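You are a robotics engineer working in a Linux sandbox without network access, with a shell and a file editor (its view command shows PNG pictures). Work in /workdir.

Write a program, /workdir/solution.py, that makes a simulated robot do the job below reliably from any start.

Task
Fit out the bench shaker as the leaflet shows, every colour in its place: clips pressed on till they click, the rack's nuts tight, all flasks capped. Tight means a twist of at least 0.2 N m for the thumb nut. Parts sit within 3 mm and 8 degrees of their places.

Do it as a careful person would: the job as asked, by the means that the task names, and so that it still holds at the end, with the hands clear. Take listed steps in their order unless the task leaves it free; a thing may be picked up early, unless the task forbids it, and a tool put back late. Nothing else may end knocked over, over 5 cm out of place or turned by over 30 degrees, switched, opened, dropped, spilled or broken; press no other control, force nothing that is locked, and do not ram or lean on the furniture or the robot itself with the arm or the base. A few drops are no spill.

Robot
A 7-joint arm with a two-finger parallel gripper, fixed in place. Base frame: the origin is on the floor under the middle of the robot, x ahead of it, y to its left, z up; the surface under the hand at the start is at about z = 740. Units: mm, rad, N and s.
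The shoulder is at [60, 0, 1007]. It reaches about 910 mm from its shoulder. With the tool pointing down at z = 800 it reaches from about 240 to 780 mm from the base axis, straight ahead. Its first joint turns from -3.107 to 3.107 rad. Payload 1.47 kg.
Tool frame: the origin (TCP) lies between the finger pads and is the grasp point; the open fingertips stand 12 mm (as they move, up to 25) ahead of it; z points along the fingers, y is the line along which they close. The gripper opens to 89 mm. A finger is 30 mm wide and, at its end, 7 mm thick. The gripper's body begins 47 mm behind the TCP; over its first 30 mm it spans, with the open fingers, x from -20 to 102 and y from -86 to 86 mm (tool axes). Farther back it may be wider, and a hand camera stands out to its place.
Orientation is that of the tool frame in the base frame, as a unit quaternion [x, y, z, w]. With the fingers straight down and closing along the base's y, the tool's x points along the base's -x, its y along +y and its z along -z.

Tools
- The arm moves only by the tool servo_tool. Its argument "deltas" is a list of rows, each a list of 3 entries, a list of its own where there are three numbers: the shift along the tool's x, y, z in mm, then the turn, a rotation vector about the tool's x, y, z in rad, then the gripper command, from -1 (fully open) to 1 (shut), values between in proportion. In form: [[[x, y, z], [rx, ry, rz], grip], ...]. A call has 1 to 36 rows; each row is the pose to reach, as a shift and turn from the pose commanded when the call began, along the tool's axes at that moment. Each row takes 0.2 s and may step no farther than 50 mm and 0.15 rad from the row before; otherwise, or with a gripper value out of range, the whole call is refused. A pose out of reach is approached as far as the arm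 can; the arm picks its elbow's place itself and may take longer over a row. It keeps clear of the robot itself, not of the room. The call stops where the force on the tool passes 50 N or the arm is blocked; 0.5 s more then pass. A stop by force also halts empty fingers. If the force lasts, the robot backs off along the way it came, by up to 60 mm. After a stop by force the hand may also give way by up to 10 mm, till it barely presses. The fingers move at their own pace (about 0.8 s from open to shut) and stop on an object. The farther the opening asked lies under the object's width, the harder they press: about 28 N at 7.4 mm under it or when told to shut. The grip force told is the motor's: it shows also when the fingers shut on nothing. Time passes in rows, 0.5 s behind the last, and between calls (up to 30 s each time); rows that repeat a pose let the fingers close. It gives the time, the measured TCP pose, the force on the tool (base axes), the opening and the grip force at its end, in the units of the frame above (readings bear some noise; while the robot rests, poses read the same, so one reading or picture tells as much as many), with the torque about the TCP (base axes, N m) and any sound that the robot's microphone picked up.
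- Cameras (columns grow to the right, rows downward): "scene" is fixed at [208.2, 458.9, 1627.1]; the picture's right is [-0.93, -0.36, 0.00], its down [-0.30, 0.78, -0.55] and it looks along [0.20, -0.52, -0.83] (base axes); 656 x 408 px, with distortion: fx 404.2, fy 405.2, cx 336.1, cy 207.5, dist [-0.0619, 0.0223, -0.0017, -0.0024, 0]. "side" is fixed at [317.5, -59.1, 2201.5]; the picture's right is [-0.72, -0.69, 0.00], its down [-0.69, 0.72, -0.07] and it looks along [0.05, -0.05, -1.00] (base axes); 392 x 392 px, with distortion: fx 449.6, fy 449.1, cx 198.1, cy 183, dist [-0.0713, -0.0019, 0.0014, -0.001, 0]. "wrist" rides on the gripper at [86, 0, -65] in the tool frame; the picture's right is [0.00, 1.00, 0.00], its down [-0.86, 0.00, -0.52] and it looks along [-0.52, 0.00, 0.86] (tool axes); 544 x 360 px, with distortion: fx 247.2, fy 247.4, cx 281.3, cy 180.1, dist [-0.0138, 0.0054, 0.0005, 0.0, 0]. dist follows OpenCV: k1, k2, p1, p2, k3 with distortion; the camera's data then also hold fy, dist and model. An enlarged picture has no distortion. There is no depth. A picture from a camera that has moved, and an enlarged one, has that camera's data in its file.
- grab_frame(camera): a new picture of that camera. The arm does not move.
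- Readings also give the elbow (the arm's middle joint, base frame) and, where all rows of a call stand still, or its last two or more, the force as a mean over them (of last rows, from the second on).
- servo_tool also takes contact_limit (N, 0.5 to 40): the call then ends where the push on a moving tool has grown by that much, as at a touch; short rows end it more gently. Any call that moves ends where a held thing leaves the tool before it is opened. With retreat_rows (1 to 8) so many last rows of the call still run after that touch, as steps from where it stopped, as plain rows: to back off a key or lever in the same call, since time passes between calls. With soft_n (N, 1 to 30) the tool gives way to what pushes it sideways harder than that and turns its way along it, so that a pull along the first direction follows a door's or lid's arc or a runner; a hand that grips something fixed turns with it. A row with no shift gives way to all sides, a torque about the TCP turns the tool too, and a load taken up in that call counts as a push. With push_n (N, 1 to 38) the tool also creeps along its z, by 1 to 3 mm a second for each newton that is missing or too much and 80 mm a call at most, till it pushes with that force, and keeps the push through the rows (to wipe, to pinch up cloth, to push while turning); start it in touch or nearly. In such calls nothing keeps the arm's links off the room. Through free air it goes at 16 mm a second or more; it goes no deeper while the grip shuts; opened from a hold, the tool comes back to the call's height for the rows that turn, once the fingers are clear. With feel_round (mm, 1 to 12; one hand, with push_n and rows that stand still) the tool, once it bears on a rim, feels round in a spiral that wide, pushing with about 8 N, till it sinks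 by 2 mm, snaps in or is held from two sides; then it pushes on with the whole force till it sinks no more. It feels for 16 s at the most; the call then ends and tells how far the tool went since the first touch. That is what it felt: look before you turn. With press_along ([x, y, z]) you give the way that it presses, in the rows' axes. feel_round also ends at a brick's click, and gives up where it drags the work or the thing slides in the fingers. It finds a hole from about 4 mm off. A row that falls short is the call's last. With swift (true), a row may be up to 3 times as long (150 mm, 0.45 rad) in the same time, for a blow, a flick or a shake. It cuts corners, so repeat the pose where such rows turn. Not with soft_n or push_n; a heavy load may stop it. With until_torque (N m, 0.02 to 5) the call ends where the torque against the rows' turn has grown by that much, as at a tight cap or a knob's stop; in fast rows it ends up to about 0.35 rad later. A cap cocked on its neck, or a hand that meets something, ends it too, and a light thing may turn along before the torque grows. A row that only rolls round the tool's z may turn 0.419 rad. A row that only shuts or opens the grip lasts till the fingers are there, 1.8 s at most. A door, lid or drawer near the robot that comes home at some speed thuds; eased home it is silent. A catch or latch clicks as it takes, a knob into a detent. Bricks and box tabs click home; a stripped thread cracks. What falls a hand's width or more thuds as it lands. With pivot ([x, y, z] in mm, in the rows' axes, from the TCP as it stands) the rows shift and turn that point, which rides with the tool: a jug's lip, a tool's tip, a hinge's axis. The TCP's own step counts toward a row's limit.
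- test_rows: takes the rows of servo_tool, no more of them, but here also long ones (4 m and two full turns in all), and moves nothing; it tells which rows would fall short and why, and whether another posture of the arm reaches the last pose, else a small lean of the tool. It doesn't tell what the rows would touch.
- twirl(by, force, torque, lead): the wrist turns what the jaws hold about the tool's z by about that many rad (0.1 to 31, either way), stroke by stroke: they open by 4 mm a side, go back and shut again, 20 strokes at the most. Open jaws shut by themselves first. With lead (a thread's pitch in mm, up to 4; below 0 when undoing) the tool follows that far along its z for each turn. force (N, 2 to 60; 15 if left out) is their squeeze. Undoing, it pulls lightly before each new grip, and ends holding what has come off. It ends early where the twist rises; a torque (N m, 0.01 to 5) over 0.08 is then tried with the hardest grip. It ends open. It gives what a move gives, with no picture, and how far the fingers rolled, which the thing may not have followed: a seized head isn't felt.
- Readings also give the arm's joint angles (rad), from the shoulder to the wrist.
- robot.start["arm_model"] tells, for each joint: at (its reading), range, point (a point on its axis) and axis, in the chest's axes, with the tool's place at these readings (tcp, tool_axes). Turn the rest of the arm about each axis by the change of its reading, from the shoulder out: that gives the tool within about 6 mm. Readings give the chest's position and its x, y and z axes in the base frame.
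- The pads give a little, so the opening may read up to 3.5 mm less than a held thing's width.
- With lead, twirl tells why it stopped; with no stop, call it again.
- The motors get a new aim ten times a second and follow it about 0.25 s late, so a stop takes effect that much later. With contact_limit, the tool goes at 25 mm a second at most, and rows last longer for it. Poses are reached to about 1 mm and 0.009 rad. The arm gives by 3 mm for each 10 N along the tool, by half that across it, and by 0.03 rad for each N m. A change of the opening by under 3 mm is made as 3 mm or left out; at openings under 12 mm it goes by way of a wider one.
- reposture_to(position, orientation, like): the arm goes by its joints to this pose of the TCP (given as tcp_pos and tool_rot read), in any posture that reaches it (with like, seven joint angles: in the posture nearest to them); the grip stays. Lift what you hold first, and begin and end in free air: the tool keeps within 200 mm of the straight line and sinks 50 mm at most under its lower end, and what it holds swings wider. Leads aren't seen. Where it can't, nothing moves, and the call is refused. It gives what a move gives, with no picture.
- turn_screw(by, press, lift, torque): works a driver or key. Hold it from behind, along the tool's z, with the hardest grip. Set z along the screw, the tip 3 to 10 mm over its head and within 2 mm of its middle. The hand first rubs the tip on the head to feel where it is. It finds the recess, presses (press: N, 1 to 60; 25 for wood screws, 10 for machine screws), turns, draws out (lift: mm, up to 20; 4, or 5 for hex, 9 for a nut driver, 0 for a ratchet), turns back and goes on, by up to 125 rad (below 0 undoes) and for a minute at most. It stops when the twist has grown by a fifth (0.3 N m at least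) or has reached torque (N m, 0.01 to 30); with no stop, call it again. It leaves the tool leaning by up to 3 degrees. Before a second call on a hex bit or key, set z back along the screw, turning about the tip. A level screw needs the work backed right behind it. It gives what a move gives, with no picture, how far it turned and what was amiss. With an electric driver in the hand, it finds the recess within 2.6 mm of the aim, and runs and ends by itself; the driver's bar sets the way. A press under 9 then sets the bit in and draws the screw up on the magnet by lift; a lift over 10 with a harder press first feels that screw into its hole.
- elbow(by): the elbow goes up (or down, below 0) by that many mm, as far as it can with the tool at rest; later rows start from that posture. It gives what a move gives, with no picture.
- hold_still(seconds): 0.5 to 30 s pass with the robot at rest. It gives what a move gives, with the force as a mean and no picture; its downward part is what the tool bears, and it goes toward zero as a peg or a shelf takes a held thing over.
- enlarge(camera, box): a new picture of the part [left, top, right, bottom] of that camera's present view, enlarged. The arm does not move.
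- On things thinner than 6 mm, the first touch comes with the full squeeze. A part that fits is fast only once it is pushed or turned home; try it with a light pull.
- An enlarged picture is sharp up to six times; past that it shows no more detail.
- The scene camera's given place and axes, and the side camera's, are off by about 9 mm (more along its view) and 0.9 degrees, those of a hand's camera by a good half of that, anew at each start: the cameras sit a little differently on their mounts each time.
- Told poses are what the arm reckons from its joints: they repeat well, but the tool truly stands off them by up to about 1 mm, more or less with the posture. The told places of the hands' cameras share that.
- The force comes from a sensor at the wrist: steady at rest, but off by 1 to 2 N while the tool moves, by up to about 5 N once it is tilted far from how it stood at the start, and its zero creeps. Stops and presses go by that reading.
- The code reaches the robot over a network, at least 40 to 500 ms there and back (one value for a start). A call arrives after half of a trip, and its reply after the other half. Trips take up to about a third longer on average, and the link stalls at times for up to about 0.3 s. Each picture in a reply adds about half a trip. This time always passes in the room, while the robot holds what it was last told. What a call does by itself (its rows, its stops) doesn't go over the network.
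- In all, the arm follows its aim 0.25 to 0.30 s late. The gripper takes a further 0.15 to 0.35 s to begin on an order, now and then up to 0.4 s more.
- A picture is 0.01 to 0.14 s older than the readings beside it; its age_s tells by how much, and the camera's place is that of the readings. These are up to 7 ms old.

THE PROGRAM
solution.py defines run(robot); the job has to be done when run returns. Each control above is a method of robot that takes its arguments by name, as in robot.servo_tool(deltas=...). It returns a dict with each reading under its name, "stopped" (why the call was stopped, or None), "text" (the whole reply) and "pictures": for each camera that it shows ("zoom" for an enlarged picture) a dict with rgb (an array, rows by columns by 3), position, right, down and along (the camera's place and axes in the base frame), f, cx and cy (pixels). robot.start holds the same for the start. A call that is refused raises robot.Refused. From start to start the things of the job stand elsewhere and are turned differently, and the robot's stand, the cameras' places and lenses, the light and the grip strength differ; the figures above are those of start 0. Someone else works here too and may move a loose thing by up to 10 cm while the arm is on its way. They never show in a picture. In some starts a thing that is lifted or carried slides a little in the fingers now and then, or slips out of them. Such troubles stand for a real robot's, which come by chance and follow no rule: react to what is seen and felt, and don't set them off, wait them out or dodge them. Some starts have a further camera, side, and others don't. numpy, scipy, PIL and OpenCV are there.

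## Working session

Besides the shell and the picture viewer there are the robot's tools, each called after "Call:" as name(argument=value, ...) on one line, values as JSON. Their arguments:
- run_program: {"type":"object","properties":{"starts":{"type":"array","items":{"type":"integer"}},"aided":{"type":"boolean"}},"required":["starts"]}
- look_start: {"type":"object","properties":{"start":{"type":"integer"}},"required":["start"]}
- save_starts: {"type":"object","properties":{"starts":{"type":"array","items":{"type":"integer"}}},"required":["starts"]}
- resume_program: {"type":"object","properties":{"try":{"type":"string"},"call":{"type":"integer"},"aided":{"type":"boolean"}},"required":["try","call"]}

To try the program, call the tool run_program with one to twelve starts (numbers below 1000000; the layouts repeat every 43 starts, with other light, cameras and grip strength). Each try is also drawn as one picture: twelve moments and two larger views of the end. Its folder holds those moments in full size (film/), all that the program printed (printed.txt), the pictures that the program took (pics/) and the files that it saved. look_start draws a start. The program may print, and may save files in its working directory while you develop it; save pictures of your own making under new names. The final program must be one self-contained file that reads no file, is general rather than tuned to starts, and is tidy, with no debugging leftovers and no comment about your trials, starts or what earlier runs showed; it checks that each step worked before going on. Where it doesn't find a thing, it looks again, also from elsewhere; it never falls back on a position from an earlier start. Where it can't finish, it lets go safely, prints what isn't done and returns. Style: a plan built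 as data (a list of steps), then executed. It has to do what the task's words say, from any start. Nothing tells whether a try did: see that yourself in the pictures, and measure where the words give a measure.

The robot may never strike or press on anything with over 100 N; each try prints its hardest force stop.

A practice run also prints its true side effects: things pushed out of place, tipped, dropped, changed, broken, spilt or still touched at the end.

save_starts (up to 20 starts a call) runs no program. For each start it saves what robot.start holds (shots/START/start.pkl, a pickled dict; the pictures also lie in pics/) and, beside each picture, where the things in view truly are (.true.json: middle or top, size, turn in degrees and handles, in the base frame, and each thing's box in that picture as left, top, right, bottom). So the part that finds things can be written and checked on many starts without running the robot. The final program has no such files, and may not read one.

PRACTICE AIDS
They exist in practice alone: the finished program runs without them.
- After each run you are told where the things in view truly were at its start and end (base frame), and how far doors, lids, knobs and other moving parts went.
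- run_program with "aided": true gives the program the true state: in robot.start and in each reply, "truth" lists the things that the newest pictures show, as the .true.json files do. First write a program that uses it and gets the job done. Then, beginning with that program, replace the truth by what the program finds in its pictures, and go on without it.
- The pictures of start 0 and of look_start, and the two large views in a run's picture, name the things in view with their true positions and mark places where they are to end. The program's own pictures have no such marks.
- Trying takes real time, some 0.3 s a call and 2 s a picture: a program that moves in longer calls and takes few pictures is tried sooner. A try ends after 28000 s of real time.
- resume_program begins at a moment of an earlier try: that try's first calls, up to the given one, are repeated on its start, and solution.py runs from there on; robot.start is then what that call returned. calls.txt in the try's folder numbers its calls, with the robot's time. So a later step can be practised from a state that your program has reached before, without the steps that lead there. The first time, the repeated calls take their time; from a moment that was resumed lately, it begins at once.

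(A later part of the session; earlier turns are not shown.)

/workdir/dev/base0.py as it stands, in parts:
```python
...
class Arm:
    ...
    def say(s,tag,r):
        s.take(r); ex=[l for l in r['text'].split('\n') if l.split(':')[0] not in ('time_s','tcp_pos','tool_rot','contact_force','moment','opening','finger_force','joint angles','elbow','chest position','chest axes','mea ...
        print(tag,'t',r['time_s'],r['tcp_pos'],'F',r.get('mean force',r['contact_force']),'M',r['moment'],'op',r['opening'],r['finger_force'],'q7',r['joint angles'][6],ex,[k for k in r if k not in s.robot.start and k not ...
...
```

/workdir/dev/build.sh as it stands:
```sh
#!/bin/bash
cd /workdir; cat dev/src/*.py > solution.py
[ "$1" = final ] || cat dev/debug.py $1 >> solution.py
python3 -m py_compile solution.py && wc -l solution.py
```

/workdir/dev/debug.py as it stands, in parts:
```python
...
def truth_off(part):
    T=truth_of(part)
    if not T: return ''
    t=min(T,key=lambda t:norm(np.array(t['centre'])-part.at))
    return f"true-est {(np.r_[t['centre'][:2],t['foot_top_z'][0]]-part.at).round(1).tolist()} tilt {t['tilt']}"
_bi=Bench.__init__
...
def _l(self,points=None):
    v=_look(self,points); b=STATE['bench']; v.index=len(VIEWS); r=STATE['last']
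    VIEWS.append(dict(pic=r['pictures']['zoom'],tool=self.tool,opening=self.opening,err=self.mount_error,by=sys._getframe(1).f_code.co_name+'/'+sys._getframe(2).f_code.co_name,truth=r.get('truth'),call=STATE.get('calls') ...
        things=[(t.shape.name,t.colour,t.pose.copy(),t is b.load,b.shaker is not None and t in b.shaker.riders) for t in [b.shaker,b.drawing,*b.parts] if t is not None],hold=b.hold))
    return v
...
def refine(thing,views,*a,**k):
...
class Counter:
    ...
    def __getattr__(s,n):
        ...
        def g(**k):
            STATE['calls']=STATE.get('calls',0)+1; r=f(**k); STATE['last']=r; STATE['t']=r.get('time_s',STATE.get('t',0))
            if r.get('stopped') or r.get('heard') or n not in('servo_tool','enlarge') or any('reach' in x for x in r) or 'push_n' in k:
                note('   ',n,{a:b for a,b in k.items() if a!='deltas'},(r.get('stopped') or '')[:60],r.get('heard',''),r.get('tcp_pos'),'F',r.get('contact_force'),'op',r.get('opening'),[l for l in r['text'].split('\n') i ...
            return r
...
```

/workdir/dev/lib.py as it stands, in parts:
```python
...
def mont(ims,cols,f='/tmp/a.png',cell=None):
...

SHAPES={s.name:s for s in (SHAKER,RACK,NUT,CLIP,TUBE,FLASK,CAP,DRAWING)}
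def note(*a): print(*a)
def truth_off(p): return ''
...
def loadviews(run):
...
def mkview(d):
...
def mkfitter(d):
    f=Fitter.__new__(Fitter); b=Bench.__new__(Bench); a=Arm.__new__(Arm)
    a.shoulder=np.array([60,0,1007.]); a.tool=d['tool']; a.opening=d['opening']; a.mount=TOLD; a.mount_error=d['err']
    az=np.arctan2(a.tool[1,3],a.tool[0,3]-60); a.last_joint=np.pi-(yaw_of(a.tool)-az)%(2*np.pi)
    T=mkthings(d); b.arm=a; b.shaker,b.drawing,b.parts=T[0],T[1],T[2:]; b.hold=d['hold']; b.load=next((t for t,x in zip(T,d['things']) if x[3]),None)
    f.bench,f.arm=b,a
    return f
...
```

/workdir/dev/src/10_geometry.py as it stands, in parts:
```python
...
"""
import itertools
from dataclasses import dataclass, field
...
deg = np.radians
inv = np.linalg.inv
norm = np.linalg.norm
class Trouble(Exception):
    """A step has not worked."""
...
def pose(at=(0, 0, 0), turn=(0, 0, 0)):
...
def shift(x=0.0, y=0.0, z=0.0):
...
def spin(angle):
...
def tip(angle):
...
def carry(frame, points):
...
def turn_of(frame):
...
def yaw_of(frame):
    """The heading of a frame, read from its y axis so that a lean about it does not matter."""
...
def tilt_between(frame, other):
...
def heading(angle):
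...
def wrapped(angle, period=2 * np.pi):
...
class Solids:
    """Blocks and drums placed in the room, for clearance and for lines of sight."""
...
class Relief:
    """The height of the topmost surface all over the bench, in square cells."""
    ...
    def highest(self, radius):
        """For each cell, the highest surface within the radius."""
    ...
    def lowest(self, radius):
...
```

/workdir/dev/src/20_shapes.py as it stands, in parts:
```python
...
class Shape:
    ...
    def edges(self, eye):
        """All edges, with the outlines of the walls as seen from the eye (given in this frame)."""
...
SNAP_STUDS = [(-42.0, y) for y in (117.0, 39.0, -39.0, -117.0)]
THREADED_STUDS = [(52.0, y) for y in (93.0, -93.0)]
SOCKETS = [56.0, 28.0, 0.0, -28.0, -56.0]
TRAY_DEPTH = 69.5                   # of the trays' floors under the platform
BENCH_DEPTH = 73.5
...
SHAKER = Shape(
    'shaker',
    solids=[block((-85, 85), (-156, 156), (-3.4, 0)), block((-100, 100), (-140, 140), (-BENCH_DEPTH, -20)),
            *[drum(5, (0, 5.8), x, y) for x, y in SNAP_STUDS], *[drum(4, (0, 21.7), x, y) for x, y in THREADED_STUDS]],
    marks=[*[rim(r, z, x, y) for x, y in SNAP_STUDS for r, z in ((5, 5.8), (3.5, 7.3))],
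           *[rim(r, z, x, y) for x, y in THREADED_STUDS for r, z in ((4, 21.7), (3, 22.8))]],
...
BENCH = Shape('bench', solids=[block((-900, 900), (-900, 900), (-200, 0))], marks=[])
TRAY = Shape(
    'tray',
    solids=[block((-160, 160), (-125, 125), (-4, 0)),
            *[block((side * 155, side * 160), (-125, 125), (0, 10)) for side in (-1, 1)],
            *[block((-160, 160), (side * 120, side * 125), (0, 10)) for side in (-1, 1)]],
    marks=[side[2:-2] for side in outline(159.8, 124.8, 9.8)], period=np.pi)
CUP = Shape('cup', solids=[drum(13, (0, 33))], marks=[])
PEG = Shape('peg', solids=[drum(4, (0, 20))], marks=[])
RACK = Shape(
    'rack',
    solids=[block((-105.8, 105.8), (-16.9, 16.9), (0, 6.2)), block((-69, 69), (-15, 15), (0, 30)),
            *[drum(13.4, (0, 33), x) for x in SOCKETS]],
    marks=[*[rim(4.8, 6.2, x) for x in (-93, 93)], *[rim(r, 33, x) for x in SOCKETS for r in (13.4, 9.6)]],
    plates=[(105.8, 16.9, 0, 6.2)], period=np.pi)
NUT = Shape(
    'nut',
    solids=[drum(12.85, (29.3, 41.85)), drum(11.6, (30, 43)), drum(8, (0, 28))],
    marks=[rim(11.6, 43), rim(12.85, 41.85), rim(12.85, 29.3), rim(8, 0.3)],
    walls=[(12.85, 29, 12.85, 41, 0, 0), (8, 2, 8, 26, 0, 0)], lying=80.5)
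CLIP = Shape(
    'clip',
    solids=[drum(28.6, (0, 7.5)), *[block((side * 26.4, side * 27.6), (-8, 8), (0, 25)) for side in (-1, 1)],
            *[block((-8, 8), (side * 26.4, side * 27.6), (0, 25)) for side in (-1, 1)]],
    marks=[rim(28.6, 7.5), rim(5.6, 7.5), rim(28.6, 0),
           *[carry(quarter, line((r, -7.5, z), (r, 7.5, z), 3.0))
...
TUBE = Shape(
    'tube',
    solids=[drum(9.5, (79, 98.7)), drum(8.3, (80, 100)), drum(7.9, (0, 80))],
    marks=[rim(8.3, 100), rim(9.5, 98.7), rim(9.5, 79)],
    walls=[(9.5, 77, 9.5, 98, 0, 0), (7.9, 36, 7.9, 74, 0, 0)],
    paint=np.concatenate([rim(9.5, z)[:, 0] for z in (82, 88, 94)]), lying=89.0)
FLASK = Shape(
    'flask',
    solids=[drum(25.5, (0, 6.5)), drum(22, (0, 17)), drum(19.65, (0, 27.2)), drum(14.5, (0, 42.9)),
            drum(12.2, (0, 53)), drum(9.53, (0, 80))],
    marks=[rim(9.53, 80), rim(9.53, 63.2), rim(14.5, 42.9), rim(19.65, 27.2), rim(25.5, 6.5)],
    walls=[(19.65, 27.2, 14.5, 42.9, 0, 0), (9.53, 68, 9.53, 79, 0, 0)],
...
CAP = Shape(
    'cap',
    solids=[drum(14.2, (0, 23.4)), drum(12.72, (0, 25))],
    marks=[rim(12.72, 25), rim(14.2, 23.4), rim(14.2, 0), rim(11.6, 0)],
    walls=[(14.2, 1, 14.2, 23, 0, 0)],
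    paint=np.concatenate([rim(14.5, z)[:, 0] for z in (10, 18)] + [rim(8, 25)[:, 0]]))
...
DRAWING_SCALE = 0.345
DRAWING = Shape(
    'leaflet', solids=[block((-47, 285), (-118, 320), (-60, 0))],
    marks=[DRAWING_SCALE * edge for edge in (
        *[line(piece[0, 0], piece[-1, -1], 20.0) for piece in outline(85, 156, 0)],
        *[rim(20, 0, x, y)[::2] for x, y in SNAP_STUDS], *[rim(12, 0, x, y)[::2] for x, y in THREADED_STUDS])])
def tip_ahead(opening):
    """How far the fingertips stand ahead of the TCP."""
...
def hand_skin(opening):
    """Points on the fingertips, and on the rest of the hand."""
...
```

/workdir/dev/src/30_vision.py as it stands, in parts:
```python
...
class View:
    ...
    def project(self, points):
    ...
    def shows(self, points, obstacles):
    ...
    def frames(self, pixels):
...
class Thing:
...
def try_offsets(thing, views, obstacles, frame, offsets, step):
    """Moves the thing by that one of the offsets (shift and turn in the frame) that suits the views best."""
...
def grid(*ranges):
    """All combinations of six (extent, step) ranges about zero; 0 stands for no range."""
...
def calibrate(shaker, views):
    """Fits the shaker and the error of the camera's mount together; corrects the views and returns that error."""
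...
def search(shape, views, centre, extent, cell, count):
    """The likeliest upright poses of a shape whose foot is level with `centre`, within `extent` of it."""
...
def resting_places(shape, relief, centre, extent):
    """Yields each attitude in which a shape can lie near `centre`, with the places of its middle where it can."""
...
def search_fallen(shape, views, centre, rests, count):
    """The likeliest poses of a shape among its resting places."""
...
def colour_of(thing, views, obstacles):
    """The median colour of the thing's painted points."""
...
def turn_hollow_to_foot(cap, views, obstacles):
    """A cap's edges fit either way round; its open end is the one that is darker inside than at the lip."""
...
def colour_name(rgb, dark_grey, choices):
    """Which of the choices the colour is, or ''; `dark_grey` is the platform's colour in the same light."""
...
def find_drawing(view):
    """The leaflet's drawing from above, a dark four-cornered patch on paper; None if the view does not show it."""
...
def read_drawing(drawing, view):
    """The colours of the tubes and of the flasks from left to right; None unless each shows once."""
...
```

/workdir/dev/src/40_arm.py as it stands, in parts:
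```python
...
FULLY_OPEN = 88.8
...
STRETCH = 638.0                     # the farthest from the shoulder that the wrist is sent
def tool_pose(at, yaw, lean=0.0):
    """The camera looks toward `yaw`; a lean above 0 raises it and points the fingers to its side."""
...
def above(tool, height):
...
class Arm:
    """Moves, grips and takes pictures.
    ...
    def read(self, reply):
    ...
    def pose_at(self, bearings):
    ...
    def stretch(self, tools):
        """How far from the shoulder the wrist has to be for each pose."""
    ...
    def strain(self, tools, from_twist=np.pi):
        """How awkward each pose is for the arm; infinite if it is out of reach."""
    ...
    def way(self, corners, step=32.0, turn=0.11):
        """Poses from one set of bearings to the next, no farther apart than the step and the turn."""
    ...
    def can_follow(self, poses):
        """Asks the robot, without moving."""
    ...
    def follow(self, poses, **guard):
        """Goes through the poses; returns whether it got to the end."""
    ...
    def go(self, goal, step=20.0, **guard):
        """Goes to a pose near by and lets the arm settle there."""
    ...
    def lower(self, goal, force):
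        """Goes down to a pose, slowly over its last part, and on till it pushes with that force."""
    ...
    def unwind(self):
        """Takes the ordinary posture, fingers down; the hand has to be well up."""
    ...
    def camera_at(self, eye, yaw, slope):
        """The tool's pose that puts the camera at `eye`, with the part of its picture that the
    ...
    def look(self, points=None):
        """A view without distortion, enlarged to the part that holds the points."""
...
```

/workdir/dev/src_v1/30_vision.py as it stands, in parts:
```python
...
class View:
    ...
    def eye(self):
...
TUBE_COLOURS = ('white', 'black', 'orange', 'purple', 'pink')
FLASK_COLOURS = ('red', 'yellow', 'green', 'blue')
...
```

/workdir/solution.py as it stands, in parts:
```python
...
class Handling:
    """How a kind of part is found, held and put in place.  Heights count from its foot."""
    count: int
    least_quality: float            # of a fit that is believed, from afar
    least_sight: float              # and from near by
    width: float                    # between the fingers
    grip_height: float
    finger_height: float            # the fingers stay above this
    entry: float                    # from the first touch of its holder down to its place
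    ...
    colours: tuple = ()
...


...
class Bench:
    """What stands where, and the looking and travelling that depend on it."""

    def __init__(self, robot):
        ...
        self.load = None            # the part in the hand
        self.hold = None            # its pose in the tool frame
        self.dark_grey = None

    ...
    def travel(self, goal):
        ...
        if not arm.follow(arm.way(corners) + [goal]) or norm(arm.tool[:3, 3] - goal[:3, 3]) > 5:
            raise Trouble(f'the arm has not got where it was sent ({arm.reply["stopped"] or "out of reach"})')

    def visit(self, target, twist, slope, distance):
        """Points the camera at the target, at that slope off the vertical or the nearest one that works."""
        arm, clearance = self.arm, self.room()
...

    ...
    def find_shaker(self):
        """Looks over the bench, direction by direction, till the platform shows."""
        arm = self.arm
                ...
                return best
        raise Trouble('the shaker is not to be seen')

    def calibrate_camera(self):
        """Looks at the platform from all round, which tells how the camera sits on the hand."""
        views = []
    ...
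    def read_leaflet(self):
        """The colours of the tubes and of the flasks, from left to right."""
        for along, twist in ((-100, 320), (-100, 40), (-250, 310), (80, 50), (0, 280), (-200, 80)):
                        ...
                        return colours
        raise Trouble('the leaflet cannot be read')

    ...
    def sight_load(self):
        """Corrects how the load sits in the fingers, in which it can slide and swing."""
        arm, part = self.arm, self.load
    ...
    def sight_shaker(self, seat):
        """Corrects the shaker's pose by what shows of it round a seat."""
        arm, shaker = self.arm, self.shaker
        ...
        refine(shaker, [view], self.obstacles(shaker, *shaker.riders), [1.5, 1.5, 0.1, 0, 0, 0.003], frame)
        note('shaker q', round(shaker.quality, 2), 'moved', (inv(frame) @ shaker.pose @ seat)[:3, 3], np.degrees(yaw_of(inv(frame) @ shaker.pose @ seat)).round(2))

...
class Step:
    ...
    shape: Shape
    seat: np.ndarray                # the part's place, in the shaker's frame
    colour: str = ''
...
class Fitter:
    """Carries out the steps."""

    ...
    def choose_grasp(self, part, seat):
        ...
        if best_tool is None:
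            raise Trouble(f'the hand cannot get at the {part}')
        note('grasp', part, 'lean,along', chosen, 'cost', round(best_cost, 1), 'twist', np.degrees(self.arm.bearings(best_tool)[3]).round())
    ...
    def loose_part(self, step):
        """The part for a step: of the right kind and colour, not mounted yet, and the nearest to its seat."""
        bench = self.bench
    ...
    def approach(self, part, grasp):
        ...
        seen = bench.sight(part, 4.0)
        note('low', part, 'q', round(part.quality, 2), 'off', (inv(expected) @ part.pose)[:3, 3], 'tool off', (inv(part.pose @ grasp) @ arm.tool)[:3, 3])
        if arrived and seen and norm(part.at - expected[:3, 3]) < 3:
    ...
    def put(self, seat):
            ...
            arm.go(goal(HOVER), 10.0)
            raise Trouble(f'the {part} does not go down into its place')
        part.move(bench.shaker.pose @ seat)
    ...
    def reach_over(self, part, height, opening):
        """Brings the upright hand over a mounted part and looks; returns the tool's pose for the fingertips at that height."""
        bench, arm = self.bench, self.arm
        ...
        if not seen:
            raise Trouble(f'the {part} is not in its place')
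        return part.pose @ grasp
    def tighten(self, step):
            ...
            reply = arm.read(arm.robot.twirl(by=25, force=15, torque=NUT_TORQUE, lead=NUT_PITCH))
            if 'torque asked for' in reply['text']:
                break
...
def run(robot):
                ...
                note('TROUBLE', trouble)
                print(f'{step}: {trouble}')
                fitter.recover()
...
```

```bash
cd /workdir; cat > dev/src/50_bench.py <<'E'
# ------------------------------------------------------------------ the bench

@dataclass
class Grip:
    """A place on a part where the fingers can close, along the y axis of its frame."""
    frame: np.ndarray
    width: float
    cost: float = 0.0
    roll: float = 0.0               # of the hand as it takes hold; the part then rights itself in the fingers


@dataclass
class Handling:
    """How a kind of part is found, held and put in place."""
    count: int
    least_quality: float            # of a fit that is believed
    entry: float                    # from the first touch of its holder down to its place
    grips: list
    stances: list                   # to lay it down for a new grip: (tilt as it is let go, tilt at rest)
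    colours: tuple = ()
    holder: Shape = None            # in or on which it stands in its tray
    lying_turn: float = 0.0         # about its own axis, when it lies on its side


HANDLING = {
    RACK: Handling(1, 0.55, 23, [
        *[Grip(shift(x, 0, 22), 30.0, abs(x) / 20) for x in (0, -14, 14, -28, 28, -42, 42)],
        *[Grip(shift(x, 0, 28), 30.0, 8 + abs(x) / 20, deg(roll)) for x in (0, -20, 20) for roll in (-26, -14, 14, 26)],
        Grip(shift(z=5), 33.8, 6), Grip(pose((0, 8, 16.5), (-np.pi / 2, 0, 0)), 33.0, 6)],
        [(0, 0), (40, 0), (125, 90)], lying_turn=np.pi / 2),
    FLASK: Handling(4, 0.55, 21, [Grip(shift(z=70), 22.0)], [(0, 0), (20, 0), (102, 102)], FLASK_COLOURS),
    CLIP: Handling(4, 0.50, 7, [Grip(shift(z=28), 59.7), Grip(shift(z=4) @ spin(np.pi / 4), 57.2, 6)],
                   [(0, 0), (25, 0), (93, 93)], lying_turn=np.pi / 4),
    CAP: Handling(4, 0.50, 22, [Grip(shift(z=19), 28.4), Grip(shift(z=12.5), 28.4, 1), Grip(shift(z=6), 28.4, 2)],
                  [(0, 0), (20, 0), (90, 90), (105, 90), (180, 180)], FLASK_COLOURS),
    TUBE: Handling(5, 0.42, 27, [Grip(shift(z=90), 19.0)], [(89, 89), (70, 89)], TUBE_COLOURS, CUP),
    NUT: Handling(2, 0.40, 9, [Grip(shift(z=37), 26.0), Grip(shift(z=15), 16.0, 6)],
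                  [(0, 0), (80.5, 80.5), (105, 80.5)], holder=PEG),
}
ALL_ROUND = (45, 135, 225, 315)     # twists of the hand for views from four sides


def sits_at(part, place):
    """Whether a part is within 3 mm and 8 degrees of a place."""
    offset = inv(place) @ part.pose
    turn = wrapped(yaw_of(offset), part.shape.period) if part.shape.period else 0
    return norm(offset[:3, 3]) < 3 and max(tilt_between(place, part.pose), abs(turn)) < deg(8)


class Bench:
    """What stands where, and the looking and travelling that depend on it."""

    def __init__(self, robot):
        self.arm = Arm(robot)
        self.top = Thing(BENCH, shift(z=self.arm.shoulder[2] - 267))
        self.shaker = self.drawing = self.dark_grey = None
        self.trays, self.holders, self.parts = [], [], []
        self.berths = []            # (shape, pose) of all places where a part fits in or on something
        self.gone = set()           # (shape, colour) of parts that a search of the whole bench has not found
        self.load = None            # the part in the hand
        self.hold = None            # its pose in the tool frame

    # -- room to move

    def things(self, *without):
        things = [self.top, self.shaker, self.drawing, *self.trays, *self.holders, *self.parts]
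        return [thing for thing in things if thing is not None and thing not in without]

    def obstacles(self, *without):
        return [thing.body for thing in self.things(*without)]

    def room(self, *without):
        """A function that tells, for a pose and an opening, how clear the fingertips and the rest of the hand are."""
        solids = Solids(self.obstacles(self.load, *without))
        return lambda tool, opening: [solids.distance(carry(tool, points)) for points in hand_skin(round(opening))]

    def relief(self, *without, ceiling=np.inf):
        points = np.concatenate([carry(thing.pose, thing.shape.fine_skin) for thing in self.things(self.top, *without)])
        return Relief(points[points[:, 2] < ceiling], self.shaker.at, self.top.at[2])

    def high_way(self, goal):
        """The corners of the empty hand's way, up and over to a pose, that leaves the most room."""
        arm, room = self.arm, self.room()
        start, end = arm.bearings(arm.tool), arm.bearings(goal)

        def raised(bearings, height):
            bearings = np.r_[bearings[:2], max(height, bearings[2]), bearings[3:]]
            while arm.stretch(arm.pose_at(bearings)) > STRETCH and bearings[1] > 300:
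                bearings[1] -= 5
            return bearings

        def cost(corners):
            poses = arm.way(corners, 20.0)
            if arm.stretch(np.array(poses)).max() > STRETCH + 6:
                return np.inf
            clear = np.array([min(room(one, arm.opening)) for one in poses])
            return ((25 - clear).clip(0) ** 2).sum() / 20 + 1000 * (clear < 1).sum() + len(poses) / 4

        ways = []
        for height, inward in itertools.product((160, 210, 260, 310), (0, 130)):
            height += self.top.at[2]
            first, last = raised(start, height), raised(end, height)
            middle = raised((first + last) / 2, height)
            middle[1] = max(middle[1] - inward, 260)
            ways.append([start, first, middle, last, end])
        return min(ways, key=cost)

    def travel(self, goal):
        arm, corners = self.arm, self.high_way(goal)
        if not (arm.follow(arm.way(corners[:-1]), **{}) and arm.go(goal, 32.0)):
            raise Trouble(f'the arm has not got where it was sent ({arm.reply["stopped"] or "out of reach"})')

    def low_way(self, goal, margin):
        """The way for the load to a pose, as low and over as even ground as can be, so that a slip does little harm.

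        It is the cheapest way through a lattice of rows (along which the hand turns), lanes and layers.
        """
        arm, relief = self.arm, self.relief(self.load)
        start, end = arm.bearings(arm.tool), arm.bearings(goal)
        span = (goal - arm.tool)[:3, 3]
        count = int(max(norm(span[:2]) / 10, (abs(end[3] - start[3]) + norm(end[4:] - start[4:])) / 0.12)) + 1
        axes = np.array([span * (1, 1, 0) / count, 10 * heading(np.arctan2(span[1], span[0]) + np.pi / 2), (0, 0, 8)])
        first, last = np.array([5, 20, 6 + round(max(-span[2], 0) / 8)]), np.array([5 + count, 20, 0])
        last[2] = first[2] + round(span[2] / 8)
        size = (count + 11, 41, max(first[2], last[2]) + 20)
        places = goal[:3, 3] + (np.moveaxis(np.indices(size), 0, -1) - last) @ axes

        def turned(row):
            return arm.pose_at(start + (end - start) * np.clip((row - first[0]) / count, 0, 1))[:3, :3]

        load = carry(self.hold, self.load.shape.skin)
        body = np.vstack([load, *hand_skin(round(arm.opening))])
        radius = min(norm(np.ptp(self.load.shape.corners, axis=0)[:2]) / 3, 35)
        tight, roomy, landing = relief.highest(5), relief.highest(14), relief.lowest(radius + 15)
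        rough = (relief.highest(radius) - relief.lowest(radius)).clip(0, 35)
        risk = np.zeros(size)
        for row, here in enumerate(places):
            tools = np.tile(np.eye(4), (*size[1:], 1, 1))
            tools[..., :3, :3], tools[..., :3, 3] = turned(row), here
            points, hanging = body @ turned(row).T, load @ turned(row).T
            cells, under = relief.cells(here[:, :1] + points), relief.cells(here + hanging.mean(0))
            blocked, close = (here[..., 2] < (heights[cells] - points[:, 2]).max(1, keepdims=True) + margin
                              for heights in (tight, roomy))
            drop = here[..., 2] + hanging[:, 2].min() - landing[under]
            x, y, _ = np.moveaxis(carry(inv(self.shaker.pose), here + hanging.mean(0)), -1, 0)
            astray = (x > 80) | (x < np.where(abs(y) > 215, -195, -60)) | (abs(y) > 410)
            risk[row] = np.where(blocked | (arm.stretch(tools) > STRETCH + 4), np.inf,
                                 1 + (drop / 30) ** 2 + rough[under] / 6 + 4 * close + 12 * astray)
        for row, lane, layer in (first, last):
            column = risk[row, lane, layer:]
            column[np.isinf(column) & (np.arange(len(column)) < 12)] = 5
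        nodes = cheapest_way(risk, axes, first, last)
        nodes = np.column_stack([np.interp(np.arange(-1, len(nodes), 0.5), range(len(nodes)), one) for one in nodes.T])
        nodes = gaussian_filter1d(nodes, 1.2, axis=0, mode='nearest')
        return [pose(goal[:3, 3] + (node - last) @ axes, turn_of(turned(node[0]))) for node in nodes] + [goal]

    def check_load(self):
        """Raises a trouble if the last move has ended with the fingers empty."""
        arm = self.arm
        if arm.reply['stopped']:
            arm.follow([arm.tool] * 2)
        if arm.opening < self.held_width - 5:
            raise Trouble(f'the {self.load} has slipped out of the fingers')

    def bring(self, goal):
        """Carries the load to a pose, feeling for what may be in the way."""
        arm = self.arm
        for margin in (12, 18, 28, 40, 50):
            arrived = arm.follow(self.low_way(goal, margin), contact_limit=5)
            self.check_load()
            if arrived:
                return
            note('touched', arm.reply['stopped'], arm.reply['contact_force'])
            arm.go(above(arm.tool, 12), 5.0, contact_limit=25)
            self.check_load()
        raise Trouble(f'the {self.load} cannot be carried to its place')

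    def visit(self, target, twist, slope, distance):
        """Points the camera at the target, at that slope off the vertical or the nearest one that works."""
        arm, room = self.arm, self.room()
        yaw = arm.bearings(pose(target))[0] + deg(twist)
        for tried in sorted(range(-25, 61, 5), key=lambda one: abs(one - slope)):
            sight = heading(yaw) * np.sin(deg(tried)) - (0, 0, np.cos(deg(tried)))
            tool = arm.camera_at(target - distance * sight, yaw, deg(tried))
            if arm.strain(tool) < np.inf and min(room(tool, arm.opening)) > 20:
                self.travel(tool)
                return True
        return False

    # -- finding things

    def find_shaker(self):
        """Looks over the bench, direction by direction, till the platform shows."""
        arm = self.arm
        level = self.top.at[2] + BENCH_DEPTH
        for azimuth in (10, 45, -25, 80, -60):
            self.travel(arm.pose_at(np.array([deg(azimuth), 330, level + 330, deg(32), 0, deg(-5), 0])))
            view = arm.look()
            ahead = arm.shoulder * (1, 1, 0) + 480 * heading(deg(azimuth)) + (0, 0, level)
            found = []
            for place in search(SHAKER, [view], ahead, 450, 3.0, 6):
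                faces_away = place[:2, 0] @ (place[:2, 3] - arm.shoulder[:2]) < 0
                found.append(Thing(SHAKER, place @ spin(np.pi * faces_away)))
                refine(found[-1], [view], [], [10, 10, 8, 0, 0, 0.1], tolerances=(5, 3, 2, 1.5, 1))
            best = max(found, key=lambda one: one.quality)
            if best.quality > 0.55 and view.frames(view.project(carry(best.pose, SHAKER.corners))).mean() > 0.7:
                return best
        raise Trouble('the shaker is not to be seen')

    def calibrate_camera(self):
        """Looks at the platform from all round, which tells how the camera sits on the hand."""
        views = []
        for twist, slope, distance in ((45, 35, 290), (100, 10, 270), (150, -10, 250), (180, 25, 210),
                                       (220, 5, 230), (265, 20, 260), (315, 35, 290)):
            if self.visit(self.shaker.at, twist, slope, distance):
                views.append(self.arm.look(carry(self.shaker.pose, SHAKER.corners * (0.9, 1, 0))))
        self.arm.mount_error = calibrate(self.shaker, views)
        self.dark_grey = colour_of(self.shaker, views, [])
        self.top.move(self.shaker.pose @ shift(z=-BENCH_DEPTH))

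    def read_leaflet(self):
        """The colours of the tubes and of the flasks, from left to right."""
        for along, twist in ((-100, 320), (-100, 40), (-250, 310), (80, 50), (0, 280), (-200, 80)):
            if self.visit(carry(self.shaker.pose, (200, along, -20)), twist, 40, 380):
                drawing = find_drawing(self.arm.look())
                if drawing:
                    view = self.arm.look(carry(drawing.pose, DRAWING_SCALE * 1.5 * SHAKER.corners * (1, 1, 0)))
                    self.drawing = find_drawing(view) or self.drawing
                    colours = self.drawing and read_drawing(self.drawing, view)
                    if colours:
                        return colours
        raise Trouble('the leaflet cannot be read')

    def survey(self, centre, half_sizes, twists, slope=20, distance=350):
        """Views from several sides of a box about a point, which stands square to the shaker."""
        box = carry(pose(centre, turn_of(self.shaker.pose)), list(itertools.product((-1, 1), repeat=3)) * np.array(half_sizes))
        twists = sorted(twists, reverse=bool(self.arm.bearings(self.arm.tool)[3] > np.pi))
        return [self.arm.look(box) for twist in twists if self.visit(centre, twist, slope, distance)]

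    def find_tray(self, centre, views):
        tray, obstacles = Thing(TRAY, pose(centre, turn_of(self.shaker.pose))), self.obstacles()
        try_offsets(tray, views, obstacles, tray.pose, grid((45, 3), (45, 3), 0, 0, 0, (0.12, 0.02)), 4.0)
        refine(tray, views, obstacles, [5, 5, 0, 0, 0, 0.05], tolerances=(3, 2, 1.5, 1))
        note('tray', round(tray.quality, 2), (inv(self.shaker.pose) @ tray.pose)[:3, 3])
        if tray.quality > 0.6:
            self.trays.append(tray)

    def judge(self, part, views, spread, tolerances):
        """Fits a supposed part to the views and names its colour; its quality is 0 if it cannot be a new part."""
        shape, obstacles, colours = part.shape, self.obstacles(), HANDLING[part.shape].colours
        support = refine(part, views, obstacles, spread, part.pose @ pose(shape.middle), tolerances)
        part.quality *= min(support / (0.25 * len(views) * len(shape.edges(np.array([0, 300, 300.0])))), 1)
        if colours:
            part.colour = colour_name(colour_of(part, views, obstacles), self.dark_grey, colours)
        twin = any(norm(one.middle - part.middle) < 15 or (colours and one.colour == part.colour)
                   for one in self.stock(shape))
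        if twin or bool(colours) != bool(part.colour):
            part.quality = 0.0
        return part

    def standing(self, shape, views, centre, extent):
        """What may be parts of a shape that stand on the ground about a point."""
        solids, core = Solids([one.body for one in (self.shaker, *self.parts)]), shape.skin * 0.6 + (0, 0, 3)
        places = search(shape, views, centre, extent, 1.5 if shape is RACK else 1.0, 2 * HANDLING[shape].count + 8)
        spread = [3, 3, 1.5, 0, 0, 0.1 * bool(shape.period)]
        return [self.judge(Thing(shape, place), views, spread, (2, 1.2, 0.8, 0.6))
                for place in places if solids.distance(carry(place, core)) > 0]

    def fallen(self, shape, views, centre, extent):
        """What may be parts of a shape that lie anyhow about a point, the likeliest first."""
        bench_level = self.top.at[2]
        rests = list(resting_places(shape, self.relief(), centre, extent))
        if abs(carry(inv(self.shaker.pose), centre)[1]) < 190 + extent:         # the platform's sides overhang
            rests += [(attitude, places[low]) for attitude, places
                      in resting_places(shape, self.relief(ceiling=bench_level + 60), centre, extent)
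                      if (low := (places[:, 2] < bench_level + 45)
                          & (abs(carry(inv(self.shaker.pose), places)[:, 1]) < 215)).any()]
        places = search_fallen(shape, views, centre, rests, 16)
        places += [place for kind, place in self.berths if kind is shape and norm((place[:3, 3] - centre)[:2]) < 1.5 * extent]
        found = []
        for part in [Thing(shape, place) for place in places]:
            if shape.period:
                turns = grid(0, 0, 0, 0, 0, (shape.period / 2, 0.05))
                try_offsets(part, views, self.obstacles(), part.pose, turns, 2.0)
            found.append(self.judge(part, views, [3, 3, 3, 0.15, 0.15, 0.15 * bool(shape.period)],
                                    (2, 1.2, 0.8, 0.5, 0.35, 0.25)))
        found.sort(key=lambda one: -one.quality)
        note('fallen', [(str(p), round(p.quality, 2), p.middle.round().tolist(), round(np.degrees(tilt_between(p.pose, np.eye(4))))) for p in found[:4]])
        return found

    def add(self, part):
        self.parts.append(part)
        holder = HANDLING[part.shape].holder
        stands_in_tray = tilt_between(part.pose, np.eye(4)) < deg(8) and part.at[2] < self.top.at[2] + 8
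        if holder and stands_in_tray and all(norm(one.at - part.at) > 10 for one in self.holders):
            self.holders.append(Thing(holder, pose(part.at)))
            self.berths.append((part.shape, pose(part.at)))

    def stock(self, shape):
        return [part for part in self.parts if part.shape is shape]

    def take_stock(self):
        """Finds the trays on either side of the shaker and the parts in them; looks again if any are missing."""
        sides = [carry(self.shaker.pose, (-60, side * 315, -TRAY_DEPTH)) for side in (-1, 1)]
        for extent, twists in ((150, (70, 180, 290)), (190, ALL_ROUND)):
            missing = [shape for shape, handling in HANDLING.items() if len(self.stock(shape)) < handling.count]
            if not missing:
                return
            views = [self.survey(centre + (0, 0, 25), (extent, 0.8 * extent, 25), twists, 20, 330) for centre in sides]
            for centre, seen in zip(sides, views):
                if all(norm(tray.at - centre) > 100 for tray in self.trays):
                    self.find_tray(centre, seen)
            for shape in missing:
                found = [part for centre, seen in zip(sides, views) for part in self.standing(shape, seen, centre, extent + 60)]
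                note('spot', [(str(p), round(p.quality, 2), p.at.round().tolist()) for p in sorted(found, key=lambda one: -one.quality) if p.quality > .25])
                for part in sorted(found, key=lambda one: -one.quality):
                    known = self.stock(shape)
                    is_new = all(norm(one.at - part.at) > 20 and not (part.colour and one.colour == part.colour)
                                 for one in known)
                    if is_new and len(known) < HANDLING[shape].count and part.quality > HANDLING[shape].least_quality:
                        self.add(part)

    def inspect(self, shape, colour, middle):
        """Looks closely, from all round, for a part about a point; takes it into stock and returns it, or None."""
        reach = norm(np.ptp(shape.corners, axis=0)) / 2 + 12
        views = self.survey(middle, (0.7 * reach, 0.7 * reach, 10), ALL_ROUND, 35, 230)
        for part in self.fallen(shape, views, middle, 24):
            if part.colour == colour and part.quality > HANDLING[shape].least_quality:
                if shape is CAP:
                    turn_hollow_to_foot(part, views, self.obstacles())
                note('found', part, round(part.quality, 2), part.middle, 'tilt', round(np.degrees(tilt_between(part.pose, np.eye(4)))), truth_off(part))
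                self.add(part)
                return part
        return None

    def hunt(self, shape, colour, near):
        """Looks for a part about a point, then all over the bench; takes it into stock and returns it, or None."""
        if (shape, colour) in self.gone:
            return None
        tiles = [carry(self.shaker.pose, (x, y, 0)) for x in (-150, 70) for y in (-400, -200, 0, 200, 400)]
        for centre in [near] + sorted(tiles, key=lambda tile: norm((tile - near)[:2])):
            centre = np.r_[centre[:2], self.top.at[2] + 50]
            views = self.survey(centre, (115, 115, 40), ALL_ROUND, 25, 320)
            likely = [part for part in self.fallen(shape, views, centre, 130)
                      if part.colour == colour and part.quality > 0.7 * HANDLING[shape].least_quality] if views else []
            for k, guess in enumerate(likely[:3]):
                if all(norm(guess.middle - other.middle) > 20 for other in likely[:k]):
                    if part := self.inspect(shape, colour, guess.middle):
                        return part
        self.gone.add((shape, colour))
        return None

    def find_again(self, part, close_by=False):
        """Finds a part that is not where it was; returns it as a new thing in stock, or None."""
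        self.parts.remove(part)
        if part in self.shaker.riders:
            self.shaker.riders.remove(part)
        return ((close_by and self.inspect(part.shape, part.colour, part.middle))
                or self.hunt(part.shape, part.colour, part.middle))

    # -- close looks

    def sight(self, part, reach):
        """Corrects the place and heading of a part under the hand; returns whether it is there."""
        shape, frame = part.shape, pose(part.middle)
        corners = carry(part.pose, shape.corners)
        view = self.arm.look(corners + reach * np.sign(corners - part.middle) * (1, 1, 0))
        obstacles, before = self.obstacles(part), part.pose
        has_heading = bool(shape.period) or abs(part.pose[2, 2]) < 0.9
        turns = (reach / 60, 0.02) if has_heading else 0
        try_offsets(part, [view], obstacles, frame, grid((reach, 1), (reach, 1), 0, 0, 0, turns), 1.0)
        refine(part, [view], obstacles, [2, 2, 0.3, 0, 0, 0.05 * has_heading], frame)
        if part.quality < 0.72 * HANDLING[shape].least_quality:
            part.move(before)
        return part.pose is not before

    def sight_load(self):
        """Corrects how the load sits in the fingers, in which it can slide and swing."""
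        arm, part = self.arm, self.load
        view = arm.look(carry(arm.tool @ self.hold, part.shape.corners * 1.15))
        pinch = arm.tool @ shift(z=tip_ahead(arm.opening) - 6)
        steady, slid = (Thing(part.shape, arm.tool @ self.hold) for _ in range(2))
        obstacles = self.obstacles(part)
        askew, turn = abs(self.hold[0, 2]), 0.01 * bool(part.shape.period)
        refine(steady, [view], obstacles, [1, 0.5, 0.3 + askew, 0.003, 0.01 + 0.03 * askew, turn], pinch)
        try_offsets(slid, [view], obstacles, pinch, grid((6, 1), 0, (8, 1), 0, (0.24, 0.03), 0), 1.0)
        refine(slid, [view], obstacles, [2, 0.5, 2, 0.003, 0.05, turn], pinch)
        best = slid if slid.quality > steady.quality + 0.06 else steady
        note('load', part, 'q', round(steady.quality, 2), round(slid.quality, 2), *[(lambda m: (m[:3, 3].round(1), np.degrees(turn_of(m)).round(1)))(inv(pinch) @ one.pose @ inv(arm.tool @ self.hold) @ pinch) for one in (steady, slid)])
        if best.quality > 0.6 * HANDLING[part.shape].least_quality:
            self.hold = inv(arm.tool) @ best.pose
        part.move(arm.tool @ self.hold)

    def sight_shaker(self, seat):
        """Corrects the shaker's pose by what shows of it round a seat."""
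        shaker = self.shaker
        frame = shaker.pose @ seat
        around = np.array([(x, y, z) for x in (-70, 70) for y in (-70, 70) for z in (0, 20)])
        view = self.arm.look(carry(shaker.pose, (seat[:3, 3] * (1, 1, 0) + around).clip((-90, -160, 0), (90, 160, 99))))
        refine(shaker, [view], self.obstacles(shaker, *shaker.riders), [1.5, 1.5, 0.1, 0, 0, 0.003], frame)
        note('shaker q', round(shaker.quality, 2), 'moved', (inv(frame) @ shaker.pose @ seat)[:3, 3], np.degrees(yaw_of(inv(frame) @ shaker.pose @ seat)).round(2))


E
sed -i 's/arm.follow(arm.way(corners\[:-1\]), \*\*{})/arm.follow(arm.way(corners[:-1]))/; s/        self.hold = None            # its pose in the tool frame/&\n        self.held_width = 0.0/' dev/src/50_bench.py
cat >> dev/src/10_geometry.py <<'E'
def cheapest_way(costs, axes, first, last):
    """The nodes of the cheapest way through a lattice with these axes and these costs for each mm."""
    numbers = np.arange(costs.size).reshape(costs.shape)
    links = []
    for step in list(itertools.product((-1, 0, 1), repeat=3))[14:]:
        here, there = (tuple(slice(int(k * side > 0), -1 if k * side < 0 else None) for k in step) for side in (-1, 1))
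        weights = (costs[here] + costs[there]) * (norm(step @ axes) + 0.5)
        links.append([values[np.isfinite(weights)] for values in (weights, numbers[here], numbers[there])])
    weights, *ends = map(np.concatenate, zip(*links))
    graph = coo_matrix((weights, ends), (costs.size,) * 2)
    totals, onward = dijkstra(graph, False, numbers[tuple(last)], return_predecessors=True)
    nodes = [numbers[tuple(first)]]
    if np.isinf(totals[nodes[0]]):
        raise Trouble('there is no free way')
    while onward[nodes[-1]] >= 0:
        nodes.append(onward[nodes[-1]])
    return np.transpose(np.unravel_index(nodes, costs.shape))


E
cat > dev/src/55_moves.py <<'E'
# ------------------------------------------------------------------ choosing how to hold

HOVER = 55.0                        # how far off a part the hand stops to look
JAW_ROOM = 13.0                     # how much wider than a part the fingers open
# Where on the pads a part is pinched: off their middle, from their end, and what that costs in firmness.
PAD_SPOTS = [(0, 13, 0), (0, 10, 0.7), (0, 7, 2), (-6, 6, 4), (6, 6, 4), (-9, 5, 7), (9, 5, 7)]


@dataclass(eq=False)
class Grasp:
    """The tool's pose in a part's frame as it takes hold, and once it holds."""
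    taking: np.ndarray
    holding: np.ndarray
    pinch: np.ndarray               # the point of the part between the pads
    width: float
    cost: float


@dataclass
class Stand:
    """A pose of the tool at a part, and one a little way off from which it is approached."""
    cost: float = np.inf
    tool: np.ndarray = None
    hover: np.ndarray = None


@dataclass
class Move:
    cost: float = np.inf
    grasp: Grasp = None
    start: Stand = None
    place: np.ndarray = None        # the part's pose at the end


@lru_cache(maxsize=None)
def grasps_of(shape):
    """All grasps in which the hand touches the part with the pads alone."""
    part, grasps = Solids([(np.eye(4), shape.solids)]), []
    for grip, lean, (across, bite, cost) in itertools.product(HANDLING[shape].grips, range(-175, 181, 5), PAD_SPOTS):
        hand = tool_pose((0, 0, 0), 0, deg(lean)) @ shift(across, 0, bite - tip_ahead(grip.width))
        taking, holding = grip.frame @ pose(turn=(grip.roll, 0, 0)) @ hand, grip.frame @ hand
        if part.distance(carry(holding, np.vstack(hand_skin(round(grip.width + 3))))) > 0.8:
            grasps.append(Grasp(taking, holding, grip.frame[:3, 3], grip.width, grip.cost + cost))
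    return grasps


@lru_cache(maxsize=None)
def turns_of(shape):
    """The turns that leave a shape unchanged."""
    return np.array([spin(angle) for angle in np.arange(0, 6.28, shape.period or deg(15))])


def backed_off(tools, distance):
    """The poses moved as straight up as they can be with the fingers staying on either side of a part."""
    up = (0, 0, 1) - tools[..., :3, 1] * tools[..., 2:3, 1]
    moved = tools.copy()
    moved[..., :3, 3] += distance * up / norm(up, axis=-1, keepdims=True).clip(1e-6)
    return moved


class Chooser:
    """Finds the handiest way to take a part to a place, given the room that there is."""

    def __init__(self, bench, part):
        self.bench, self.arm, self.part = bench, bench.arm, part
        self.room = bench.room(part)
        self.twist = self.arm.bearings(self.arm.tool)[3]
        self.known = {}

    def stand(self, tools, opening, slanting=False):
        """The handiest of the tool's poses; with `slanting` it may also be approached along the fingers."""
        best = Stand()
        for hovers, extra in [(backed_off(tools, HOVER), 0), (tools @ shift(z=-HOVER), 6)][:1 + slanting]:
            strains = extra + (self.arm.strain(tools, self.twist) + self.arm.strain(hovers, self.twist)) / 2
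            for k in np.argsort(strains):
                cramp = 0.0
                for share in (0, 0.5, 1):
                    if strains[k] + cramp < best.cost:
                        tips, rest = self.room(tools[k] + share * (hovers[k] - tools[k]), opening)
                        cramp = max(cramp, np.inf if tips < 1.2 or rest < 2 else
                                    max(7 - tips, 0) ** 2 / 3 + max(14 - rest, 0) ** 2 / 8)
                if strains[k] + cramp < best.cost:
                    best = Stand(strains[k] + cramp, tools[k], hovers[k])
        return best

    def stand_at(self, place, grasp, taking):
        key = place.tobytes(), grasp, taking, self.twist
        if key not in self.known:
            tools = place @ turns_of(self.part.shape) @ (grasp.taking if taking else grasp.holding)
            self.known[key] = self.stand(tools, grasp.width + JAW_ROOM, slanting=taking)
        return self.known[key]

    def direct(self, start, end, grasps, limit=np.inf):
        """The best move from one pose of the part to another; with no start, of the part that is held."""
        def least_cost(grasp):
            lean = np.arccos(np.clip(-grasp.holding[2, 2], -1, 1))
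            return grasp.cost + sum(abs(tilt_between(one, np.eye(4)) - lean) for one in ends) / deg(8)

        ends = [one for one in (start, end) if one is not None]
        best = Move(limit)
        for bound, grasp in sorted(((least_cost(one), one) for one in grasps), key=lambda pair: pair[0]):
            if bound >= best.cost:
                break
            first = Stand(0.0) if start is None else self.stand_at(start, grasp, True)
            if grasp.cost + first.cost < best.cost:
                last = self.stand_at(end, grasp, False)
                if grasp.cost + first.cost + last.cost < best.cost:
                    best = Move(grasp.cost + first.cost + last.cost, grasp, first, last.tool @ inv(grasp.holding))
        return best if best.grasp else Move()

    def spare_places(self):
        """Poses in which the part can be laid down on free ground, each with the pose in which it comes to rest."""
        bench, shape = self.bench, self.part.shape
        relief, handling = bench.relief(self.part), HANDLING[shape]
        spots = [carry(ground.pose, (x, y, 0)) for ground in (bench.shaker, *bench.trays)
                 for x in range(-140, 141, 10) for y in range(-130, 131, 10)]
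        spots = np.array(spots)
        cells, radius = relief.cells(spots), min(norm(shape.corners - shape.middle, axis=1).max(), 45)
        even = ((relief.highest(radius)[cells] < spots[:, 2] + 1.5) & (relief.lowest(radius + 10)[cells] > spots[:, 2] - 1.5))
        crowding = cv2.blur(relief.highest(12), (110, 110))[cells] - spots[:, 2]
        merit = crowding.clip(0) + norm(spots - self.part.middle, axis=1) / 15
        chosen = []
        for spot in spots[even][np.argsort(merit[even])]:
            if len(chosen) < 5 and all(norm(spot - other) > 70 for other in chosen):
                chosen.append(spot)

        def laid(spot, azimuth, tilt):
            attitude = spin(azimuth) @ tip(deg(tilt)) @ spin(handling.lying_turn) @ pose(-shape.middle)
            return pose(spot - (0, 0, carry(attitude, shape.skin)[:, 2].min())) @ attitude

        for spot, (tilt, rest) in itertools.product(chosen, handling.stances):
            for azimuth in np.arange(0, 6.28 if tilt % 180 else shape.period + 0.01, deg(30)):
                place = laid(spot, azimuth, tilt)
                points = carry(place, shape.skin)
                if (relief.highest(4)[relief.cells(points)] < points[:, 2] + 1.5).all():
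                    yield place, laid(spot, azimuth, rest)
        for kind, place in bench.berths:
            if kind is shape and place[2, 3] < bench.shaker.at[2] and all(
                    one is self.part or norm(one.at - place[:3, 3]) > 10 for one in bench.stock(shape)):
                yield place, place

    def by_way_of_rest(self, start, seat, grasps, limit):
        """The best move to a spare place from where a new grip takes the part on to its seat."""
        best = Move(limit)
        for place, rest in self.spare_places():
            extra = 10 + tilt_between(place, rest) / deg(3)
            move = self.direct(start, place, grasps, best.cost - extra)
            if move.grasp:
                move.cost += extra
                move.cost += min(self.direct(rest, seat, grasps_of(self.part.shape), best.cost - move.cost).cost, 150)
                best = min(best, move, key=lambda one: one.cost)
        return best if best.grasp else Move()

    def choose(self, seat, held=None):
        """The best move toward the seat that the robot can follow; with `held`, a move to lay that grasp's load aside."""
        arm, part = self.arm, self.part
        start, grasps = (None, [held]) if held else (part.pose, grasps_of(part.shape))
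        for _ in range(10):
            self.twist, self.known = arm.bearings(arm.tool)[3], {}
            move = Move() if held else self.direct(start, seat, grasps)
            if move.cost > 60:
                move = min(move, self.by_way_of_rest(start, seat, grasps, move.cost), key=lambda one: one.cost)
            if move.grasp is None:
                break
            there = [] if held else arm.way(self.bench.high_way(move.start.hover), 60.0, 0.3) + [move.start.tool]
            self.twist = arm.bearings(there[-1])[3] if there else self.twist
            last = self.stand_at(move.place, move.grasp, False)
            move.place = last.tool @ inv(move.grasp.holding)
            corners = [arm.bearings(one) for one in (move.start.hover if there else arm.tool, last.hover, last.tool)]
            note('move', part, 'cost', round(move.cost, 1), 'lean', np.degrees(np.arctan2(move.grasp.holding[2, 0], -move.grasp.holding[2, 2])).round(), 'gcost', move.grasp.cost, 'from', np.degrees(corners[0][3:]).round(), 'to', np.degrees(corners[2][3:]).round(), 'place', (inv(self.bench.shaker.pose) @ move.place)[:3, 3], 'tilt', np.degrees(tilt_between(move.place, np.eye(4))).round())
            if arm.can_follow(there + arm.way(corners, 40.0, 0.2)):
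                return move
            arm.out_of_reach.append(last.tool if held or arm.can_follow(there) else move.start.tool)
        raise Trouble(f'the hand finds no way to move the {part}')


E
cat > dev/src/60_job.py <<'E'
# ------------------------------------------------------------------ the job

SET_DOWN = 8.0                      # the push with which a part is set down
PRESSES = (24, 32, 38)              # the pushes that are tried on a clip, one after the other
NUT_TORQUE = 0.32
NUT_PITCH = 1.25
ATTEMPTS = 10


@dataclass(eq=False)
class Step:
    action: str                     # a method of Fitter
    shape: Shape
    seat: np.ndarray                # the part's place, in the shaker's frame
    colour: str = ''
    after: 'Step' = None            # the step that it builds on
    part: Thing = None
    clicked: bool = False
    done: bool = False

    def __str__(self):
        return ' '.join(filter(None, (self.action, 'the', self.colour, self.shape.name)))


def make_plan(tube_colours, flask_colours):
    """The leaflet's steps in their order; each row is filled from the end that is farther from its tray."""
    rack_line = THREADED_STUDS[0][0]
    rack = Step('mount', RACK, shift(rack_line) @ spin(np.pi / 2))
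    plan, clips = [rack], []
    for stud in THREADED_STUDS[::-1]:
        nut = Step('mount', NUT, shift(*stud, 13.0), after=rack)
        plan += [nut, Step('tighten', NUT, shift(*stud, 6.2), after=nut)]
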